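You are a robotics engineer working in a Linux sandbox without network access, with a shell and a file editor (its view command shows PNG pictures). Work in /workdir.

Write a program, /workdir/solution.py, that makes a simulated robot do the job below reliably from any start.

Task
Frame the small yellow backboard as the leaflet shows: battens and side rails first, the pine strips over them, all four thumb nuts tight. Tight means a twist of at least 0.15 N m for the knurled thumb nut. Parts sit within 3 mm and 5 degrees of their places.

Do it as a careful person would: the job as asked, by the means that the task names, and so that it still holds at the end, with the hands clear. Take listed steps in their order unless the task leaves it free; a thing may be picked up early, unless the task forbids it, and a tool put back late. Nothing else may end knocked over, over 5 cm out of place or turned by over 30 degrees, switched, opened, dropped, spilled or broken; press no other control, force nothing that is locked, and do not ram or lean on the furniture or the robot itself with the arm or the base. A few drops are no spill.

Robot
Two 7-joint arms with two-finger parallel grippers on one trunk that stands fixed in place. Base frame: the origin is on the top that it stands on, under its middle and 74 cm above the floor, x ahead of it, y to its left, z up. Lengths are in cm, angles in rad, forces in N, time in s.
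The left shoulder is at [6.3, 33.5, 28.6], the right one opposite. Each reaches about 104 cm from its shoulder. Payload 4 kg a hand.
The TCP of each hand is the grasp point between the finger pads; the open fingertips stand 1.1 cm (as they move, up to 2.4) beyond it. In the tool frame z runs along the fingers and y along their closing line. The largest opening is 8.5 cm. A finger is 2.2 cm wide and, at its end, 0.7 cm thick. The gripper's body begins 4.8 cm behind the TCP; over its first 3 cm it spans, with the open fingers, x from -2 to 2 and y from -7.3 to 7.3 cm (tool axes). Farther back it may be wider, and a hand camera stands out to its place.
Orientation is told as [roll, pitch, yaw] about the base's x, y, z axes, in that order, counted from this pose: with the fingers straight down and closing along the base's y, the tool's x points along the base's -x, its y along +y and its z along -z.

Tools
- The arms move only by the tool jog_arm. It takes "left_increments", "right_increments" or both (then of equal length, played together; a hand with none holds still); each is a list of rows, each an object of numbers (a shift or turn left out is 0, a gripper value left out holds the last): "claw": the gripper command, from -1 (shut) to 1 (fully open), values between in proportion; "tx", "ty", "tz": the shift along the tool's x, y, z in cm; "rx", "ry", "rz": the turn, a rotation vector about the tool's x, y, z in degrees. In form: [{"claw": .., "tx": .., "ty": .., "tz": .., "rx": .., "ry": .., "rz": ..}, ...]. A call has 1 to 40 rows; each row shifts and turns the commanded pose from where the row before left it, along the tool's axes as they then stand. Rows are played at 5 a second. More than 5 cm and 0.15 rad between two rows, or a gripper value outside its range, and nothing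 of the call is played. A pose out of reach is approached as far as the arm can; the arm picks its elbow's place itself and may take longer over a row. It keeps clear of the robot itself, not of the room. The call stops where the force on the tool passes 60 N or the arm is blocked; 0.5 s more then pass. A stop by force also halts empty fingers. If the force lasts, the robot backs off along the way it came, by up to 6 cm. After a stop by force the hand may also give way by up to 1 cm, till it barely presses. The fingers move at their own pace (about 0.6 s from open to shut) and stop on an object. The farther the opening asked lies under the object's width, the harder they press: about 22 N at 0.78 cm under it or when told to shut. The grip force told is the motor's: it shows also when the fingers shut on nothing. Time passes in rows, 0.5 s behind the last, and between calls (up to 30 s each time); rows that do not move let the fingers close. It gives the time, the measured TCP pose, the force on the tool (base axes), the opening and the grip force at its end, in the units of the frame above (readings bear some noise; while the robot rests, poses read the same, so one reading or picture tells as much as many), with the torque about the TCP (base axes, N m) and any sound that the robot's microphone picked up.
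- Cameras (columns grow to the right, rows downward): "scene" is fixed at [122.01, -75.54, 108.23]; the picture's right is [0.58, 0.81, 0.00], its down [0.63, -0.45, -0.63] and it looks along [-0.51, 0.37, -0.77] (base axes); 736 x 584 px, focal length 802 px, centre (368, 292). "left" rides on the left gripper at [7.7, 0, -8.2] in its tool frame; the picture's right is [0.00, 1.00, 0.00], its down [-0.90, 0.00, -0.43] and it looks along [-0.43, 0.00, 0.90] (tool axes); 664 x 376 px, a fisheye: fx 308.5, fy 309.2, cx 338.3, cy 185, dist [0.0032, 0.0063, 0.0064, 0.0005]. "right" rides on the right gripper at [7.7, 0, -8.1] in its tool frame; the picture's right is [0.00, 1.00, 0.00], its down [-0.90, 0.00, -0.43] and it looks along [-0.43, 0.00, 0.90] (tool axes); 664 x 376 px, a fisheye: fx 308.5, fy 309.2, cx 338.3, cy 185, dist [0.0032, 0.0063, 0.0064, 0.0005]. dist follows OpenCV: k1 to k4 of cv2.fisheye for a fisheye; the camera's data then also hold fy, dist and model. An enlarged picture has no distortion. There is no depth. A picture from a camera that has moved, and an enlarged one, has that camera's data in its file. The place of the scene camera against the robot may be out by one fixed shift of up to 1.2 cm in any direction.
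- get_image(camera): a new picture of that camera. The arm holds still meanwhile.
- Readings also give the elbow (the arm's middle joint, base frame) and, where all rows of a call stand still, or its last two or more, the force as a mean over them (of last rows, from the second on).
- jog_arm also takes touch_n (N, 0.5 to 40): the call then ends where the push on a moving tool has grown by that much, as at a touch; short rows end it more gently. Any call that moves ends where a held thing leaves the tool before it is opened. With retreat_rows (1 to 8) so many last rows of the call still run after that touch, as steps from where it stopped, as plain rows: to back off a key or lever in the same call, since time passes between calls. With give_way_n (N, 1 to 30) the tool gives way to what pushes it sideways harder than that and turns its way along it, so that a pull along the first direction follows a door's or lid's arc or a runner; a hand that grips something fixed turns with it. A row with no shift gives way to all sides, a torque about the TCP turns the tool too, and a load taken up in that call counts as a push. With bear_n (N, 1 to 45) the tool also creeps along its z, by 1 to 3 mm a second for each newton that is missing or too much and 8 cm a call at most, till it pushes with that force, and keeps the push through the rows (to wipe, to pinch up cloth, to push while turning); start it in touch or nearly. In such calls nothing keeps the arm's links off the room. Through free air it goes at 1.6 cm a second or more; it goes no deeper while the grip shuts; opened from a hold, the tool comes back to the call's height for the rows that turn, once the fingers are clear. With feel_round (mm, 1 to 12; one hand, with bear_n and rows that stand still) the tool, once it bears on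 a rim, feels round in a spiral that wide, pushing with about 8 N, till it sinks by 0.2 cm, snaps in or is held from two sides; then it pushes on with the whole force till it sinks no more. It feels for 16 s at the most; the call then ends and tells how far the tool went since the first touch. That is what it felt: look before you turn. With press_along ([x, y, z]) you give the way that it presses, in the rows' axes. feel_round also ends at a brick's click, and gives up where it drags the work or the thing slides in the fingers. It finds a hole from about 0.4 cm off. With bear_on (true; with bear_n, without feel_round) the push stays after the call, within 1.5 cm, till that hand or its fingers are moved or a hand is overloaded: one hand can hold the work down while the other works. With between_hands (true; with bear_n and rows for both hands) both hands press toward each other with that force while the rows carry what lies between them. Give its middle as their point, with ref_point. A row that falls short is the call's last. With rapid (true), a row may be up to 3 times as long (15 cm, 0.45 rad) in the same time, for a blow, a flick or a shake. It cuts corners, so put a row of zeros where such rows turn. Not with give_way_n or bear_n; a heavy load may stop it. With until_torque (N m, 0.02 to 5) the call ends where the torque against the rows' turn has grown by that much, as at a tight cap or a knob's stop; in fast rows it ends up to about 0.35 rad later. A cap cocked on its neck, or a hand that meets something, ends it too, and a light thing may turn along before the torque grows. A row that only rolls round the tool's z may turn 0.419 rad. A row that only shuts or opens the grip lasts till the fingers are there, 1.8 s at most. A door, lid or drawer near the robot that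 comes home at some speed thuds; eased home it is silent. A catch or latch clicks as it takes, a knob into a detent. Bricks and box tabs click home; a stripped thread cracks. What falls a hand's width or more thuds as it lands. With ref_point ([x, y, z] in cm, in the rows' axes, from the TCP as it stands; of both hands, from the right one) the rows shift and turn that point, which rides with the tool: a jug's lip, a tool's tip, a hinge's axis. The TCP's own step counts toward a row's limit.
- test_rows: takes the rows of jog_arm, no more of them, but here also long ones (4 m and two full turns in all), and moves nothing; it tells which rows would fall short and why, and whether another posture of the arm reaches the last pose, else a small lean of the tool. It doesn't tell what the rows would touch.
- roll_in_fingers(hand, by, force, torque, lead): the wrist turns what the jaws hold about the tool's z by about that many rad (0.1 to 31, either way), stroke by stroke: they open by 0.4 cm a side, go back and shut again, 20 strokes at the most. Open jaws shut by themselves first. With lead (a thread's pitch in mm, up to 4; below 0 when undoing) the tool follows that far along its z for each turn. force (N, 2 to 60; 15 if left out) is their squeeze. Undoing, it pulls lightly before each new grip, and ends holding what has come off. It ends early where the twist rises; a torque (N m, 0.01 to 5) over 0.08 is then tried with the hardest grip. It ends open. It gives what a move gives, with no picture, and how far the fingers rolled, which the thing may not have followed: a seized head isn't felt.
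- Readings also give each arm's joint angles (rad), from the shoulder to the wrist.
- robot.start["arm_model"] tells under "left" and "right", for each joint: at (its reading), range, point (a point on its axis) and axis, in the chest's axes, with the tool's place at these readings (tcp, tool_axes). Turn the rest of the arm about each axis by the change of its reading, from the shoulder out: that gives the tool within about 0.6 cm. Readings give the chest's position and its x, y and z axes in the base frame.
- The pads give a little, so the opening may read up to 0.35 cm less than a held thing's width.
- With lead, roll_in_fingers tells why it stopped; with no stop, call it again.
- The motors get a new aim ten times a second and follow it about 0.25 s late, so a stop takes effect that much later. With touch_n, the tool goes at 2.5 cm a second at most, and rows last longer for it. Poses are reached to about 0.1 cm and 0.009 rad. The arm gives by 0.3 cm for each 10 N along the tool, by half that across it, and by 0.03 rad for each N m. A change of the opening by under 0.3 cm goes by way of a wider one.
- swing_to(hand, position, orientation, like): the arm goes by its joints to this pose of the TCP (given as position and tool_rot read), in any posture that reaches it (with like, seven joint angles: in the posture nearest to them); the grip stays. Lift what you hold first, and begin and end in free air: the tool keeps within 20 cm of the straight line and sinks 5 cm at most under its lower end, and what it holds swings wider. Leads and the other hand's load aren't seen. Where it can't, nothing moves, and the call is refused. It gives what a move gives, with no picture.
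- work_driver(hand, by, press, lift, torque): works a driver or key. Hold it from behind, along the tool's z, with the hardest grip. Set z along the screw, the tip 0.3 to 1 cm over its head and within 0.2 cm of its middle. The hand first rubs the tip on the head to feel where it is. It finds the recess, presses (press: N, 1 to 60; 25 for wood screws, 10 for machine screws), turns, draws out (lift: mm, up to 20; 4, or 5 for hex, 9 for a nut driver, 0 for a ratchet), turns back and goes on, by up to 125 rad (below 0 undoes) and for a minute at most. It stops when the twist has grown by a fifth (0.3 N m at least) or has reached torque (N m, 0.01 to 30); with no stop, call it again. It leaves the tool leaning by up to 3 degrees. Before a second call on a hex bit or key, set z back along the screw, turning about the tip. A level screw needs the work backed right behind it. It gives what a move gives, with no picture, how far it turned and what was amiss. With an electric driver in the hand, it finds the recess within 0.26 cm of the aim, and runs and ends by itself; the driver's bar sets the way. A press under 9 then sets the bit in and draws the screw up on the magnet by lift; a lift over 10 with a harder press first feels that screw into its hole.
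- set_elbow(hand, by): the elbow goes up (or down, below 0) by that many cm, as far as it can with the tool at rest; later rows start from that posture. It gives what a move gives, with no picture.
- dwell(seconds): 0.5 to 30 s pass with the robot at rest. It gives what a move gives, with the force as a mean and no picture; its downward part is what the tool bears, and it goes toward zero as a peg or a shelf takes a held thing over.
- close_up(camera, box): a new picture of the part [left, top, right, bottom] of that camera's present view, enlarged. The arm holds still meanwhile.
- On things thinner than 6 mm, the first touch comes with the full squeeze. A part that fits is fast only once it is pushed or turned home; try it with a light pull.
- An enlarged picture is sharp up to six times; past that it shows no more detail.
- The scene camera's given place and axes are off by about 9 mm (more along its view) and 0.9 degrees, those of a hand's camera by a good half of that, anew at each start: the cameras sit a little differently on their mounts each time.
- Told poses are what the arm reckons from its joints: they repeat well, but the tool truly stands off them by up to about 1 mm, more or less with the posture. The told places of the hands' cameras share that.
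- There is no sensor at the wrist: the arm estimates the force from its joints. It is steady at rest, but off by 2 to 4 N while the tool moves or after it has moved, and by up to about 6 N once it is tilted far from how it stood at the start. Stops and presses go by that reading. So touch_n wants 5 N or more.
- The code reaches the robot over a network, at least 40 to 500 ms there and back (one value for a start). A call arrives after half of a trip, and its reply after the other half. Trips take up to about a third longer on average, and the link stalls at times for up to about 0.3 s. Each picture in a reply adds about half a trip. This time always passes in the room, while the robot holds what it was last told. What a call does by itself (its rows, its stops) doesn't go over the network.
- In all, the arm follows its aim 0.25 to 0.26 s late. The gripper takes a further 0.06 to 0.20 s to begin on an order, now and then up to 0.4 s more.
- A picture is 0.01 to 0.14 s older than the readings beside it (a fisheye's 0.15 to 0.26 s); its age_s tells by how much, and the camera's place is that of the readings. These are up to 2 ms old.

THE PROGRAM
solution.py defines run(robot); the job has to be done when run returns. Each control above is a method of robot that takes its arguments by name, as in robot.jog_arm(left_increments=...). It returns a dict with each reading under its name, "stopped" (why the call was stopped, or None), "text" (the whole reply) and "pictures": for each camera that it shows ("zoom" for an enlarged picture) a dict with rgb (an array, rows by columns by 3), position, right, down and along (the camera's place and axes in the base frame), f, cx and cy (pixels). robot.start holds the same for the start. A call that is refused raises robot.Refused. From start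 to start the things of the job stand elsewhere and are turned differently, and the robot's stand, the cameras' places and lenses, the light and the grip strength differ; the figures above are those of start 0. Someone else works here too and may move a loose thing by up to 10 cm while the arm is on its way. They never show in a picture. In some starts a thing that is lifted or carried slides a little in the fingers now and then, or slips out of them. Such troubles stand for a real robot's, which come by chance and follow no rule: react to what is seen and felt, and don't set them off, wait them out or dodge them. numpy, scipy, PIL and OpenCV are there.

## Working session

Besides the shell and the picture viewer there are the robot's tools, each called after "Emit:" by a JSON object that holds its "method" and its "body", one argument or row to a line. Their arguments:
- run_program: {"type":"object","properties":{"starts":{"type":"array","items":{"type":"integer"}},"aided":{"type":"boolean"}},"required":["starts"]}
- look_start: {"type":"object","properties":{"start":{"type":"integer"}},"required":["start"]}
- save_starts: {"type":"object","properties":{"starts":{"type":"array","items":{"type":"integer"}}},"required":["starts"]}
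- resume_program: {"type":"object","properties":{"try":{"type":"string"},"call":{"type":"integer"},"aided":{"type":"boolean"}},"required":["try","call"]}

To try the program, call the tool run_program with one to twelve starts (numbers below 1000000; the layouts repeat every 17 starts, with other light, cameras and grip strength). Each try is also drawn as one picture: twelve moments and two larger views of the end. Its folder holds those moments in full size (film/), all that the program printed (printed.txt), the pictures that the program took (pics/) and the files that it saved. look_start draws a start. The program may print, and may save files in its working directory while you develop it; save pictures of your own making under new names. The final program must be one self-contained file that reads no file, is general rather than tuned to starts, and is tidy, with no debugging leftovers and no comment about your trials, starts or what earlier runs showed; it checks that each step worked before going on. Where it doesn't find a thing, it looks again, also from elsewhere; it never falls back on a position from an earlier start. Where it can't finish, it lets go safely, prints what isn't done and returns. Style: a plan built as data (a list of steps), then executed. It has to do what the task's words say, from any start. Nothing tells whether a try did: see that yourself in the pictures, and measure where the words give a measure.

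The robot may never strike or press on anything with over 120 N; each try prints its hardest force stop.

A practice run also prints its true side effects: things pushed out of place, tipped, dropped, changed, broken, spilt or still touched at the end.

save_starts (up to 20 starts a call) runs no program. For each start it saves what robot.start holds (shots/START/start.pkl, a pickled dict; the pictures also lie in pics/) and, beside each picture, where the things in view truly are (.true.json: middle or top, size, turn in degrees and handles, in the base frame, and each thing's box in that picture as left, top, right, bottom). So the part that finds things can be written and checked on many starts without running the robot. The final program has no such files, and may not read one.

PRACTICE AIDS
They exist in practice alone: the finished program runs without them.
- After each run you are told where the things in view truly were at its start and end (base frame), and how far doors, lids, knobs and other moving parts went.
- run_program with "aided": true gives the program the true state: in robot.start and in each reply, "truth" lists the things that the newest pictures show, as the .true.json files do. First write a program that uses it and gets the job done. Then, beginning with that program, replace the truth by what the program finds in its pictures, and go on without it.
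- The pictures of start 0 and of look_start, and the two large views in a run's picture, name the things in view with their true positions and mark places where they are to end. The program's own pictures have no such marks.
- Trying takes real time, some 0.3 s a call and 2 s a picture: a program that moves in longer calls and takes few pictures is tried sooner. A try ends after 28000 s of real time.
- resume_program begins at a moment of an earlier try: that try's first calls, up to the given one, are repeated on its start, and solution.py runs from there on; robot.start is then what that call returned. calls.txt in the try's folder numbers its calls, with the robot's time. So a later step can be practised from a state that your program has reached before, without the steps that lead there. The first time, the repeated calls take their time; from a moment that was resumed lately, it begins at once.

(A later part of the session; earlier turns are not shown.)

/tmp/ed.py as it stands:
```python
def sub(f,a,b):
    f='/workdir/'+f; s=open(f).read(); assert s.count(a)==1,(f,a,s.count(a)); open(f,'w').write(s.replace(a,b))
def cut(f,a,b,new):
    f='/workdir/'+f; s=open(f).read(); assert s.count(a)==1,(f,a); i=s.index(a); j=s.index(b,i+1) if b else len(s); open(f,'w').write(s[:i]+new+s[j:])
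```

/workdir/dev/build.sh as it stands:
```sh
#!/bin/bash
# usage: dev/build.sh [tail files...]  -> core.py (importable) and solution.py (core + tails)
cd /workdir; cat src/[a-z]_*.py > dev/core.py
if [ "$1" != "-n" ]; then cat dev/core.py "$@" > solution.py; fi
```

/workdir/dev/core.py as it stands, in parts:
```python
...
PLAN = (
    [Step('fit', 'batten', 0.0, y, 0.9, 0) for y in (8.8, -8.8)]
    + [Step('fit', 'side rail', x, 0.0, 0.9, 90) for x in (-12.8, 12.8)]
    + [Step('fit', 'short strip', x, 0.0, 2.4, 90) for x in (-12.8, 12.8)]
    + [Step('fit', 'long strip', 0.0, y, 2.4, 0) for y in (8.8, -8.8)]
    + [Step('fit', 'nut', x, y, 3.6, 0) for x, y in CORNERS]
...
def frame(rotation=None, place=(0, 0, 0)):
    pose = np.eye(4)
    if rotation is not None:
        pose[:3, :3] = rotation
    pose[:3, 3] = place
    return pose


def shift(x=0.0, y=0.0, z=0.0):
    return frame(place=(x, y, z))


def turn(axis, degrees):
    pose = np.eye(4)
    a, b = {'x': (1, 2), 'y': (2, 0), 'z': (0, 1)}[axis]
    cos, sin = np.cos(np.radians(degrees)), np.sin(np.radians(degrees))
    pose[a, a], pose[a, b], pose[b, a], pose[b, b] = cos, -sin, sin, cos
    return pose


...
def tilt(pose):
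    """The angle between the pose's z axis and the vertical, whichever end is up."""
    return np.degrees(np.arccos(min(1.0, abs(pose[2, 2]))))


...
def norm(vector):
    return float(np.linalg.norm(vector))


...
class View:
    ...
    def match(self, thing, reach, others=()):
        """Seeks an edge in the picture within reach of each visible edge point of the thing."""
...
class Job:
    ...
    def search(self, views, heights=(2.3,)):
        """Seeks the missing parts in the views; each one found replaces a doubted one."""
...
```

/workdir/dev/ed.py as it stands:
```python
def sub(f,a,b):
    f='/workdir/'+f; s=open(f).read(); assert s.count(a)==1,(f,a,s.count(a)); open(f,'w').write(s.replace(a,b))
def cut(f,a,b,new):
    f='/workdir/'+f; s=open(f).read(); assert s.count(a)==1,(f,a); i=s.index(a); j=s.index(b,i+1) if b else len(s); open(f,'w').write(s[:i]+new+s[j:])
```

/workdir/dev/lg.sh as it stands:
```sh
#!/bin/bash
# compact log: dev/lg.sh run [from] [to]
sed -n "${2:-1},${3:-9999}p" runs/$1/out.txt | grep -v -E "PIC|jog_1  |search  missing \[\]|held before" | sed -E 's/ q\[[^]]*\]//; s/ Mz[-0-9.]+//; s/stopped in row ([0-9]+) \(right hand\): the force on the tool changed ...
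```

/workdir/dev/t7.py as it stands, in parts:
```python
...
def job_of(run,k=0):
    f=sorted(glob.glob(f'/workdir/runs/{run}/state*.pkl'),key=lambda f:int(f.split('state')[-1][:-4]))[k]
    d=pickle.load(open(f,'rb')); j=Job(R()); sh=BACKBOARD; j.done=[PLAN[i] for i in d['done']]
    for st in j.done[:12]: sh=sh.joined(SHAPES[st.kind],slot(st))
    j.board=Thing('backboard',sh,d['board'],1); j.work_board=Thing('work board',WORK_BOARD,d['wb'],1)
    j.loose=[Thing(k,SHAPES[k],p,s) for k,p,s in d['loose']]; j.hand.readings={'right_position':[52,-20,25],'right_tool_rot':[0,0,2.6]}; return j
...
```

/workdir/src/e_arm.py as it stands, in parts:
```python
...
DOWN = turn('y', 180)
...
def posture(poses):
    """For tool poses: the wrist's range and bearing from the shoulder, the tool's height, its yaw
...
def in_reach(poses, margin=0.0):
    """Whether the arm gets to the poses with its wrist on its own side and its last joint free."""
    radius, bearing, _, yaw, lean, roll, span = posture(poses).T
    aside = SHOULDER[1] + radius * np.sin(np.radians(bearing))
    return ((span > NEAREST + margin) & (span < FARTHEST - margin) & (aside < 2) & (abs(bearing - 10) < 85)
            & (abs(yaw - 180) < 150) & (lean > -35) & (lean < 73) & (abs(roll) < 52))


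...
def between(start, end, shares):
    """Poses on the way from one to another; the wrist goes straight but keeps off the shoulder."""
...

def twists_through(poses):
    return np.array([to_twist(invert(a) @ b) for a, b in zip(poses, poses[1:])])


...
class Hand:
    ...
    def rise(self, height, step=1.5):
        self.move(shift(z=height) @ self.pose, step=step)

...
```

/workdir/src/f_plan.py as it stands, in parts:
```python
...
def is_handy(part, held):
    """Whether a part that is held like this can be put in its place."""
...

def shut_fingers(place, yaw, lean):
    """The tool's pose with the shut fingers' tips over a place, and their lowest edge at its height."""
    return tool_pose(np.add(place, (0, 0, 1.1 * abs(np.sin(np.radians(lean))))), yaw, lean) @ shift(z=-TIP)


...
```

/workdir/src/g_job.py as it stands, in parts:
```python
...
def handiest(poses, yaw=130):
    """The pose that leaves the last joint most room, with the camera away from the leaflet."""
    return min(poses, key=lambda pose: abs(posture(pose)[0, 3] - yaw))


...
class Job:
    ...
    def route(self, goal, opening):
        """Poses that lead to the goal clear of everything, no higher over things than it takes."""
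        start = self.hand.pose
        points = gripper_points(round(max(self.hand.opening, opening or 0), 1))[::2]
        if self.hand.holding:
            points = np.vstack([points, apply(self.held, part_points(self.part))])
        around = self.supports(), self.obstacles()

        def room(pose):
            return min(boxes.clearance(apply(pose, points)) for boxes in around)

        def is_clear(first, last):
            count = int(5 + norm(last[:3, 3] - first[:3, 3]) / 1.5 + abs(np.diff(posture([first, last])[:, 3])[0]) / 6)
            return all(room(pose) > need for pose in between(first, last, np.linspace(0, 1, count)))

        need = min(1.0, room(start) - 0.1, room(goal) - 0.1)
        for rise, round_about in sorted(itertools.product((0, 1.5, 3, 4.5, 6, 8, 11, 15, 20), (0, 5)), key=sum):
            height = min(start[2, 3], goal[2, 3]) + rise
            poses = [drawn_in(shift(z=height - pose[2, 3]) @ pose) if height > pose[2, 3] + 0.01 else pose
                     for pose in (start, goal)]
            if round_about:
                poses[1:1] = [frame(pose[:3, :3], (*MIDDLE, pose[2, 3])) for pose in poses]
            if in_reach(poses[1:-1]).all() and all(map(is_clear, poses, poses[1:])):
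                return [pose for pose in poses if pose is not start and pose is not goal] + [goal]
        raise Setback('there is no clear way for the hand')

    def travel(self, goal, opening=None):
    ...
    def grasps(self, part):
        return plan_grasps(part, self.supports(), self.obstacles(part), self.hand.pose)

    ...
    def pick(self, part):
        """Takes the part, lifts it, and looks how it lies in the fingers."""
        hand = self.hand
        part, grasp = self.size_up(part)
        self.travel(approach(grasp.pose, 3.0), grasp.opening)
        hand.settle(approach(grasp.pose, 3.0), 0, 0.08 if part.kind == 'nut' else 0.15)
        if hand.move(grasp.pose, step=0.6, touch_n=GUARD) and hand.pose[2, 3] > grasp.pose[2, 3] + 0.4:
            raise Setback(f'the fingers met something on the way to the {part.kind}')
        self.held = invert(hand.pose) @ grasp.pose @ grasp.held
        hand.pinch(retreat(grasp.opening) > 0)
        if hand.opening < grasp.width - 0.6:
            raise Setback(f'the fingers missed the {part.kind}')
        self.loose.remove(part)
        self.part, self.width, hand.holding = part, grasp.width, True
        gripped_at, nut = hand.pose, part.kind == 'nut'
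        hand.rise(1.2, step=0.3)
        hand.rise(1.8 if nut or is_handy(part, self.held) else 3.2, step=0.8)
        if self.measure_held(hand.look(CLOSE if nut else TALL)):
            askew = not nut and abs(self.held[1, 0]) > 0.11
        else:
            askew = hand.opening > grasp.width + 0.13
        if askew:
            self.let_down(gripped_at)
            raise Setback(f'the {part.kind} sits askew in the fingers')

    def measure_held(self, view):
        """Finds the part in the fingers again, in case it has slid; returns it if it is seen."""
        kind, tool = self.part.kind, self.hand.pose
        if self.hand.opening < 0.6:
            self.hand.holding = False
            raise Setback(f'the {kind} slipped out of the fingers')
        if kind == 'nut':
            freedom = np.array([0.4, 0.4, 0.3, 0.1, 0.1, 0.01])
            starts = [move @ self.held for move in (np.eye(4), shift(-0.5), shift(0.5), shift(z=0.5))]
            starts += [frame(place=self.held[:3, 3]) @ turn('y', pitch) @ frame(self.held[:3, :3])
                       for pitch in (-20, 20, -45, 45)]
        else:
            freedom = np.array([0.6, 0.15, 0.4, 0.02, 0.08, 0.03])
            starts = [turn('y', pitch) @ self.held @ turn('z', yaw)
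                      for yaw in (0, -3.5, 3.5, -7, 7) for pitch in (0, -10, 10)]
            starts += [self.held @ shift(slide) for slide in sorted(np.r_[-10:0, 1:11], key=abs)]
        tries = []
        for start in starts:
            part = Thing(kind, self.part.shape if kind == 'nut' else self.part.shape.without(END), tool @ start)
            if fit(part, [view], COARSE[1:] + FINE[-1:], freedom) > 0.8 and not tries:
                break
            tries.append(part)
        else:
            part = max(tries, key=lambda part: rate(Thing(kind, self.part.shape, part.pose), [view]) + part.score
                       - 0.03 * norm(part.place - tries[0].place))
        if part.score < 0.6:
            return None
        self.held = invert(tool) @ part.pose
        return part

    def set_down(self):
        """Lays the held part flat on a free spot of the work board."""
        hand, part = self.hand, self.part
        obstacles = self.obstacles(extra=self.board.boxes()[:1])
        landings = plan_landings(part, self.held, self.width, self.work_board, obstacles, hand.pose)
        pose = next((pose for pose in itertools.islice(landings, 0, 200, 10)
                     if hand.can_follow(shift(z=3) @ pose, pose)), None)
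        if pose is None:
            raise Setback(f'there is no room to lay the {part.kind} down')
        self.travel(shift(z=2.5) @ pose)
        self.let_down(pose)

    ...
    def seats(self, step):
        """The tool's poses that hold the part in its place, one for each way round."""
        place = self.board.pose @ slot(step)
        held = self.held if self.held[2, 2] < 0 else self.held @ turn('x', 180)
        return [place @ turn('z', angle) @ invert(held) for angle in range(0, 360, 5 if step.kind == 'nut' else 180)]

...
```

```bash
cd /workdir; for r in 243 246 245; do f=runs/019_start$r/out.txt; for n in $(grep -n '!! pick' $f | cut -d: -f1); do echo "--- $r $n"; W=165 dev/lg.sh 019_start$r $((n-17)) $n | grep -v "o8.5[0-9]* t" | tail -12; done; done
```

```text
--- 243 293
 recheck long strip[10.75,-14.86,1.16] h95.7 T13 s0.90
 grasp long strip[10.75,-14.86,1.16] h95.7 T13 s0.90 -> c4.3 [10.79,-14.43,3.55] yaw273.4 l-11.4 r-1.6 d26 o4.2 skew-3 x0.0
#199 jog_4  [10.9,-14.35,6.6] yaw273.5 l-11.4 r-1.4 d27 F[-1.,-1.,-2.] o4.24 t301 
#200 jog_8 {'touch_n': 9.0} [10.76,-14.43,3.52] yaw273.6 l-11.2 r-1.9 d26 F[-1.,-1.,0.] o4.24 t303 
#201 jog_2  [10.75,-14.44,3.52] yaw273.6 l-11.2 r-1.9 d26 F[0.,0.,0.] o2.57 t305 
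#202 jog_7  [10.78,-14.38,4.7] yaw273.6 l-11.2 r-1.9 d26 F[-1.,-1.,-3.] o2.57 t307 
#203 jog_4  [10.76,-14.4,6.53] yaw273.6 l-11.2 r-1.9 d27 F[1.,0.,-2.] o2.57 t308 
 held [0.,0.04,2.2] rot[-0.3,9.9,0.2] UNSEEN handy=True
#206 jog_9 {'touch_n': 6.0} [10.73,-14.49,3.52] yaw273.6 l-11.2 r-1.9 d26 F[-1.,-1.,-3.] o2.57 t312 
#207 jog_2  [10.73,-14.5,3.52] yaw273.6 l-11.2 r-1.9 d26 F[0.,-1.,-3.] o4.00 t313 
#208 jog_6  [10.79,-13.91,8.49] yaw273.6 l-11.2 r-1.9 d28 F[-1.,0.,-2.] o4.00 t314 
 !! pick the long strip sits askew in the fingers
--- 243 354
 recheck long strip[10.77,-14.95,1.15] h95.2 T14 s0.92
 grasp long strip[10.77,-14.95,1.15] h95.2 T14 s0.92 -> c4.3 [10.78,-14.52,3.55] yaw272.9 l-11.3 r-1.1 d26 o4.2 skew-3 x0.0
#243 jog_4  [10.78,-14.55,6.64] yaw273.1 l-11.3 r-1.2 d26 F[-1.,-1.,-2.] o4.24 t366 
#244 jog_8 {'touch_n': 9.0} [10.84,-14.51,3.53] yaw272.5 l-11.4 r-1.1 d26 F[-1.,-1.,-2.] o4.24 t368 
#245 jog_2  [10.83,-14.5,3.55] yaw272.5 l-11.4 r-1.2 d26 F[0.,-1.,-1.] o2.57 t370 
#246 jog_6  [10.88,-14.44,4.7] yaw272.5 l-11.4 r-1.2 d26 F[0.,0.,-3.] o2.57 t371 
#247 jog_4  [10.84,-14.48,6.54] yaw272.5 l-11.4 r-1.1 d27 F[1.,1.,-3.] o2.57 t373 
 held [0.01,-0.06,2.22] rot[0.,10.1,-0.3] UNSEEN handy=True
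#250 jog_8 {'touch_n': 6.0} [10.67,-14.47,3.59] yaw272.1 l-11.4 r-1.4 d26 F[-5.,1.,2.] o2.43 t377 TOUCH8
#251 jog_2  [10.64,-14.48,3.58] yaw272.0 l-11.3 r-1.5 d26 F[0.,0.,-1.] o3.89 t378 
#252 jog_6  [10.82,-13.93,8.52] yaw272.6 l-11.2 r-1.0 d28 F[2.,-1.,-2.] o3.89 t380 
 !! pick the long strip sits askew in the fingers
--- 246 312
 recheck long strip[97.74,-22.34,1.05] h124.7 T3 s0.84
 grasp long strip[97.74,-22.34,1.05] h124.7 T3 s0.84 -> c7.0 [96.65,-22.17,3.16] yaw132.7 l47.7 r-16.2 d73 o4.4 skew20 x-0.9
#208 jog_4  [96.3,-22.7,6.14] yaw132.6 l47.4 r-15.8 d72 F[1.,-3.,-2.] o4.44 t332 
#209 jog_8 {'touch_n': 9.0} [96.68,-22.18,3.19] yaw133.0 l47.9 r-16.0 d73 F[1.,-3.,-3.] o4.44 t334 
#210 jog_2  [96.72,-22.13,3.47] yaw132.6 l48.2 r-16.4 d73 F[2.,-3.,-1.] o2.52 t335 
#211 jog_7  [96.66,-22.12,4.39] yaw132.7 l48.0 r-16.2 d73 F[2.,-3.,-3.] o2.52 t338 
#212 jog_7  [96.7,-22.11,7.54] yaw132.8 l48.0 r-16.2 d73 F[1.,-3.,-4.] o2.52 t340 
 held [-0.89,0.08,2.2] rot[-2.6,-51.4,6.] s0.73 handy=False
#215 jog_11 {'touch_n': 6.0} [96.75,-22.19,3.58] yaw132.8 l48.0 r-16.2 d73 F[1.,-1.,0.] o2.48 t344 
#216 jog_2  [96.75,-22.19,3.58] yaw132.5 l48.4 r-16.5 d73 F[2.,-2.,-1.] o3.84 t346 
#217 jog_6  [94.64,-21.1,7.54] yaw132.5 l48.4 r-16.5 d71 F[1.,-3.,-5.] o3.84 t348 
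 !! pick the long strip sits askew in the fingers
--- 245 155
#95 jog_4  [39.24,-12.5,7.99] yaw89.7 l0.3 r0.0 d40 F[1.,1.,0.] o3.89 t173 
#96 set_ {'by': 15} [39.26,-12.49,8.] yaw89.7 l0.3 r0.0 d41 F[1.,-1.,-1.] o3.89 t175 
 overlook backboard[51.96,-12.59,1.76] h0.1 T0 s0.75
 SIGHT side rail[39.3,-12.67,3.03] h90.3 T2 s0.88 gap0.55 err[-0.06,-0.15,0.36,0.02,0.02,0.]
=== STEP 3 fit side rail attempt 0 after call 99
 grasp side rail[76.47,-17.09,1.76] h90.0 T0 s0.93 -> c0.0 [76.47,-17.09,3.51] yaw90.0 l0.0 r-0.0 d72 o4.2 skew0 x-0.0
 recheck side rail[76.44,-17.09,1.77] h90.0 T0 s0.86
 grasp side rail[76.44,-17.09,1.77] h90.0 T0 s0.86 -> c0.0 [76.44,-17.08,3.52] yaw90.0 l0.0 r-0.0 d72 o4.2 skew0 x-0.0
#105 jog_4  [76.47,-17.13,6.56] yaw90.1 l0.1 r0.0 d73 F[0.,2.,-1.] o4.20 t184 
#106 jog_8 {'touch_n': 9.0} [76.83,-17.06,4.84] yaw90.1 l-0.1 r-1.2 d72 F[0.,-1.,0.] o4.24 t186 TOUCH8
 !! pick the fingers met something on the way to the side rail
--- 245 274
#176 jog_4  [39.26,-12.17,9.97] yaw90.3 l9.9 r0.4 d44 F[0.,0.,0.] o3.89 t290 
 overlook backboard[51.97,-12.57,1.8] h0.2 T0 s0.64
 SIGHT short strip[39.19,-12.6,4.14] h90.2 T1 s0.88 gap-0.02 err[0.02,-0.02,-0.05,0.01,0.,0.]
=== STEP 5 fit short strip attempt 0 after call 179
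 grasp short strip[83.23,-22.81,1.45] h88.9 T0 s0.87 -> c4.0 [82.82,-22.81,3.81] yaw88.9 l0.0 r-10.0 d72 o4.2 skew0 x0.0
 recheck short strip[83.25,-22.78,1.48] h89.0 T0 s0.88
 grasp short strip[83.25,-22.78,1.48] h89.0 T0 s0.88 -> c4.0 [82.84,-22.77,3.84] yaw89.0 l-0.0 r-10.0 d72 o4.2 skew0 x0.0
#185 jog_4  [82.35,-22.82,6.72] yaw89.0 l-0.1 r-9.9 d72 F[1.,0.,1.] o4.20 t300 
#186 jog_7 {'touch_n': 9.0} [82.81,-22.68,3.86] yaw89.0 l-0.1 r-10.0 d72 F[0.,-2.,0.] o4.20 t302 
#187 jog_2  [82.96,-22.69,4.49] yaw89.0 l-0.1 r-10.4 d72 F[0.,1.,3.] o0.00 t303 
 !! pick the fingers missed the short strip
```

```bash
cd /workdir; cat > dev/gs.py <<'E'
import sys,re,glob
rows=[]
for d in sorted(sum([glob.glob('/workdir/runs/'+a+'*') for a in sys.argv[1:]],[])):
    try: L=open(d+'/out.txt').read().split('\n')
    except: continue
    g=None
    for i,l in enumerate(L):
        if l.startswith(' grasp'): g=l
        if g and "touch_n': 9" in l and 'SHOVE' not in L[i-2]+L[i-3]:
            m=re.match(r' grasp (.*?)\[(.*?),(.*?),.*? h(\S+) T(\d+).*c(\S+) \[.*?,.*?,(.*?)\] yaw(\S+) l(\S+) r(\S+) d(\d+) o(\S+) skew(\S+)',g); g=None
            if float(m[6])<2.5 or m[1]=='nut': continue
            z=lambda s:float(re.search(r'\[[-\d.]+,[-\d.]+,([-\d.]+)\]',s)[1])
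            nx=L[i+1]; o=re.search(r' o(\d\.\d+)',nx); bad=[x for x in L[i+1:i+14] if '!! pick' in x]; held=next((x for x in L[i+1:i+9] if x.startswith(' held [')),'')
            rows.append((float(m[2]),f"{d.split('start')[1]} {m[1][:2]} {float(m[2]):.0f} h{float(m[4])%180:.0f} T{m[5]} c{m[6]} l{float(m[9]):.0f} r{float(m[10]):.0f} sk{m[13]} d{m[11]} o{o[1] if o else '-'} dz{z(nx)-z(l) if o else 0:.1f} {re.sub(r'.*rot','',held).replace('handy=','')[:24]} {'FAIL' if bad else ''}"))
for _,r in sorted(rows): print(r)
E
python3 dev/gs.py 019; sed -n '/^   #104/,/^   #107/p' runs/019_start245/out.txt | cut -c1-200 | grep -v "grasp\|recheck\|search"
```

```text
251 lo 8 h175 T3 c4.0 l47 r-0 sk0 d28 o2.41 dz0.0 [-0.2,-50.1,0.] s0.82 Fa 
245 lo 9 h85 T0 c3.0 l-10 r-5 sk-1 d27 o2.44 dz0.0 [-0.4,9.8,-0.7] s0.88 Tr 
243 lo 9 h91 T0 c3.5 l-10 r-5 sk-1 d28 o2.43 dz0.0 [-0.4,9.6,-1.] s0.83 Tru 
240 lo 10 h91 T90 c8.7 l-10 r-5 sk-1 d25 o1.19 dz0.0 [-89.6,7.9,7.7] UNSEEN F 
243 lo 11 h96 T13 c4.3 l-11 r-2 sk-3 d26 o2.57 dz0.0 [-0.3,9.9,0.2] UNSEEN Tr FAIL
243 lo 11 h95 T14 c4.3 l-11 r-1 sk-3 d26 o2.57 dz0.0 [0.,10.1,-0.3] UNSEEN Tr FAIL
238 lo 17 h94 T0 c3.4 l20 r5 sk-2 d25 o2.43 dz0.0 [0.2,-19.4,-1.2] s0.89 F 
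253 lo 17 h90 T0 c3.4 l20 r5 sk-2 d26 o2.45 dz-0.0 [0.5,-19.5,-1.3] s0.92 F 
251 ba 70 h178 T0 c4.0 l0 r-10 sk0 d65 o2.41 dz0.3 [0.,0.,-0.2] s0.97 True 
245 si 78 h92 T0 c2.6 l0 r-5 sk0 d73 o2.40 dz0.1 [0.,-0.1,0.1] s0.95 True 
251 sh 81 h78 T0 c3.4 l-20 r-5 sk-2 d72 o2.45 dz0.1 [-1.2,19.6,-1.2] s0.87 F 
246 sh 82 h90 T0 c3.9 l-20 r-5 sk-7 d72 o2.44 dz0.1 [-1.,20.,-0.3] s0.84 Fal 
248 sh 82 h90 T0 c3.9 l-20 r-5 sk-7 d72 o2.40 dz-0.1 [-0.3,20.1,0.] s0.93 Fal 
238 sh 82 h90 T0 c4.0 l0 r-10 sk0 d72 o2.43 dz-0.0 [-0.2,-0.3,-0.2] s0.85 T 
244 sh 82 h90 T0 c3.9 l-20 r-5 sk-7 d72 o2.45 dz-0.0 [-1.,20.,-0.5] s0.83 Fal 
239 sh 82 h90 T0 c3.9 l-20 r-5 sk-7 d72 o2.44 dz-0.0 [-0.9,20.1,-0.5] s0.89 F 
241 sh 82 h90 T0 c3.9 l-20 r-5 sk-7 d72 o2.45 dz0.0 [-1.5,20.2,-1.2] s0.81 F 
240 sh 82 h90 T0 c3.9 l-20 r-5 sk-7 d72 o2.45 dz0.1 [-0.7,19.7,-0.1] s0.85 F 
242 sh 82 h96 T0 c4.0 l-0 r-10 sk0 d71 o2.48 dz-0.0 [-0.3,-0.3,-0.4] s0.85 T 
245 sh 83 h89 T0 c4.0 l-0 r-10 sk0 d72 o0.00 dz0.6  FAIL
243 sh 84 h71 T0 c3.4 l-20 r-5 sk-2 d73 o2.43 dz0.1 [-1.4,19.7,-1.3] s0.90 F 
245 sh 84 h89 T0 c4.4 l-10 r-10 sk-2 d73 o2.44 dz0.1 [-0.7,9.6,-1.4] s0.86 Tr 
253 lo 85 h114 T4 c4.8 l20 r-14 sk3 d73 o2.45 dz-0.0 [-0.7,-23.5,3.4] s0.82 F 
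241 lo 86 h62 T0 c3.2 l30 r-0 sk0 d72 o2.39 dz-0.0 [-0.2,-30.1,0.] s0.90 Fa 
239 lo 88 h90 T0 c7.3 l50 r0 sk-25 d72 o2.40 dz0.3 [0.,-49.4,-0.2] s0.91 Fa 
251 lo 88 h90 T0 c6.5 l50 r-0 sk-25 d72 o2.41 dz0.4 [-0.1,-49.7,-0.3] s0.84  
238 lo 90 h109 T0 c7.3 l50 r-0 sk25 d72 o2.39 dz0.3 [0.7,-49.9,-0.8] s0.87 F 
243 lo 91 h89 T0 c7.8 l50 r-0 sk-30 d73 o2.43 dz0.4 [-0.7,-49.8,1.5] s0.88 F 
248 lo 92 h68 T0 c4.9 l40 r10 sk-6 d73 o2.48 dz0.1 [1.,-40.5,-2.8] s0.83 Fa 
240 lo 92 h157 T0 c3.6 l40 r-0 sk0 d72 o2.41 dz0.0 [-0.1,-39.8,0.4] s0.83 F 
245 lo 93 h76 T11 c7.4 l56 r1 sk-17 d72 o2.44 dz0.1 [0.5,-58.6,-0.8] s0.73 F 
253 sh 93 h128 T0 c7.3 l50 r-15 sk11 d72 o2.48 dz-0.0 [-3.3,-49.7,5.4] s0.91 F 
242 lo 97 h147 T3 c5.7 l57 r-7 sk9 d72 o2.45 dz0.2 [-1.3,-60.5,1.6] s0.87 F 
246 lo 98 h125 T3 c7.0 l48 r-16 sk20 d73 o2.52 dz0.3 [-2.6,-51.4,6.] s0.73 Fa FAIL
246 lo 98 h139 T3 c5.7 l58 r-7 sk9 d73 o2.44 dz0.1 [-1.3,-60.6,1.9] s0.81 F 
244 lo 101 h55 T0 c6.7 l60 r10 sk-14 d73 o2.40 dz0.2 [0.7,-59.6,-1.5] s0.81 F 
```

```bash
cd /workdir/dev; cat > e.py <<'E'
from ed import *
sub('src/g_job.py',"""        need = min(1.0, room(start) - 0.1, room(goal) - 0.1)
""","""        poses = plan_low_way(start, goal, room) if self.hand.holding and self.part.kind == 'nut' else None
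        if poses:
            return poses
        need = min(1.0, room(start) - 0.1, room(goal) - 0.1)
""")
sub('src/g_job.py',"""        def is_clear(first, last):
            count = int(5 + norm(last[:3, 3] - first[:3, 3]) / 1.5 + abs(np.diff(posture([first, last])[:, 3])[0]) / 6)
            return all(room(pose) > need for pose in between(first, last, np.linspace(0, 1, count)))
""","""        def is_clear(first, last):
            return all(room(pose) > need for pose in stages(first, last))
""")
sub('src/e_arm.py',"""def twists_through(poses):""","""def stages(start, end):
    \"\"\"Poses from one to another, close enough together to tell whether the way is clear.\"\"\"
    count = 5 + norm(end[:3, 3] - start[:3, 3]) / 1.5 + abs(np.diff(posture([start, end])[:, 3])[0]) / 6
    return between(start, end, np.linspace(0, 1, int(count)))


def twists_through(poses):""")
sub('src/f_plan.py',"""def shut_fingers(place""","""def plan_low_way(start, goal, room):
    \"\"\"A way that climbs only where something is in the way, so that a nut which falls does not bounce and roll.\"\"\"
    poses, lifts = [shift(z=start[2, 3] - pose[2, 3]) @ pose for pose in stages(start, goal)], [0.0]
    for pose in poses:
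        lift = next((lift for lift in np.arange(lifts[-1], 8, 0.25) if room(shift(z=lift) @ pose) > 0.5), None)
        if lift is None:
            return None
        lifts.append(lift)
    poses = [shift(z=max(np.array(lifts[i + 2:] + lifts[-1:]) - 1.5 * np.arange(len(lifts) - i - 1))) @ pose
             for i, pose in enumerate(poses)]
    return poses + [goal] if in_reach(poses).all() else None


def shut_fingers(place""")
sub('src/g_job.py',"""        hand.rise(1.2, step=0.3)
        hand.rise(1.8 if nut or is_handy(part, self.held) else 3.2, step=0.8)
""","""        hand.rise(1.5, step=0.3)
        if not nut:
            hand.rise(1.5 if is_handy(part, self.held) else 2.9, step=0.8)
""")
sub('src/g_job.py',"self.travel(shift(z=2.5) @ pose)\n        self.let_down","self.travel(shift(z=1.2 if part.kind == 'nut' else 2.5) @ pose)\n        self.let_down")
sub('src/g_job.py',"""            starts += [self.held @ shift(slide) for""","""            starts += [self.held @ turn('x', roll) for roll in (-12, 12)]
            starts += [self.held @ shift(slide) for""")
E
python3 e.py && ./build.sh -n; cat > t12.py <<'E'
from t7 import *
j=job_of('019_start241',8); st=PLAN[8]
for p in list(j.loose):
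  if tilt(p.pose)<5:
    g=next(j.grasps(p)); j.loose.remove(p); j.part,j.held,j.hand.holding=p,g.held,True
    T=shift(z=1.5)@g.pose; j.hand.readings={'right_position':T[:3,3],'right_tool_rot':Rotation.from_matrix((T@DOWN)[:3,:3]).as_euler('xyz'),'right_opening':2.4}
    for st in PLAN[8:12:3]:
        seat=handiest(j.seats(st),160); goal=frame(place=(0,0,2.15)-1.8*seat[:3,0])@seat; t0=time.time()
        R_=j.route(goal,None); print(len(R_),'%.2fs'%(time.time()-t0),' '.join('%.0f,%.0f,%.1f'%tuple((q@g.held)[:3,3]-(0,0,.6)) for q in R_[::2]+R_[-1:]))
    j.loose.append(p)
E
python3 t12.py
```

```text
25 0.01s 44,-28,2.4 45,-27,2.4 47,-27,2.4 49,-26,2.7 50,-25,3.9 52,-25,5.2 54,-24,5.2 55,-24,5.4 57,-23,5.4 59,-22,5.4 60,-22,5.4 62,-21,6.2 63,-21,6.9 63,-21,6.9
28 0.01s 44,-28,2.4 43,-26,3.9 43,-24,5.2 42,-22,5.4 42,-21,5.4 41,-19,6.4 41,-17,6.4 40,-15,6.4 40,-13,6.4 40,-11,6.4 39,-9,6.4 39,-8,6.4 38,-6,6.4 38,-4,6.4 38,-4,7.0
```

```bash
cd /workdir/dev; cat > e.py <<'E'
from ed import *
cut('src/f_plan.py',"def plan_low_way","def shut_fingers",'''def plan_low_way(start, goal, room):
    """A way that climbs only as things get in the way, so that a nut which falls does not bounce and roll."""
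    poses, lifts, lift = [shift(z=start[2, 3] - pose[2, 3]) @ pose for pose in stages(start, goal)], [], 0.0
    for pose in poses[1:]:
        while room(shift(z=lift) @ pose) < 0.5:
            lift += 0.25
            if lift > 8:
                return None
        lifts.append(lift)
    for i in reversed(range(len(lifts) - 1)):
        lifts[i] = max(lifts[i], lifts[i + 1] - 1.5)
    poses = [shift(z=height) @ pose for height, pose in zip(lifts + [lift], poses)]
    return poses + [goal] if in_reach(poses).all() else None


''')
E
cat ed.py; python3 e.py && ./build.sh -n; python3 t12.py; grep -n -A3 "def shut_fingers" ../src/f_plan.py | head; cd ..; dev/build.sh dev/trace.py
```

```text
def sub(f,a,b):
    f='/workdir/'+f; s=open(f).read(); assert s.count(a)==1,(f,a,s.count(a)); open(f,'w').write(s.replace(a,b))
def cut(f,a,b,new):
    f='/workdir/'+f; s=open(f).read(); assert s.count(a)==1,(f,a); i=s.index(a); j=s.index(b,i+1) if b else len(s); open(f,'w').write(s[:i]+new+s[j:])
25 0.01s 44,-28,2.4 45,-27,2.4 47,-27,2.4 49,-26,2.7 50,-25,3.9 52,-25,5.2 54,-24,5.2 55,-24,5.4 57,-23,5.4 59,-22,5.4 60,-22,5.4 62,-21,6.2 63,-21,6.9 63,-21,6.9
28 0.01s 44,-28,2.4 43,-26,3.9 43,-24,5.2 42,-22,5.4 42,-21,5.4 41,-19,6.4 41,-17,6.4 40,-15,6.4 40,-13,6.4 40,-11,6.4 39,-9,6.4 39,-8,6.4 38,-6,6.4 38,-4,6.4 38,-4,7.0
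226:def shut_fingers(place, yaw, lean):
227-    """The tool's pose with the shut fingers' tips over a place, and their lowest edge at its height."""
228-    return tool_pose(np.add(place, (0, 0, 1.1 * abs(np.sin(np.radians(lean))))), yaw, lean) @ shift(z=-TIP)
229-
```

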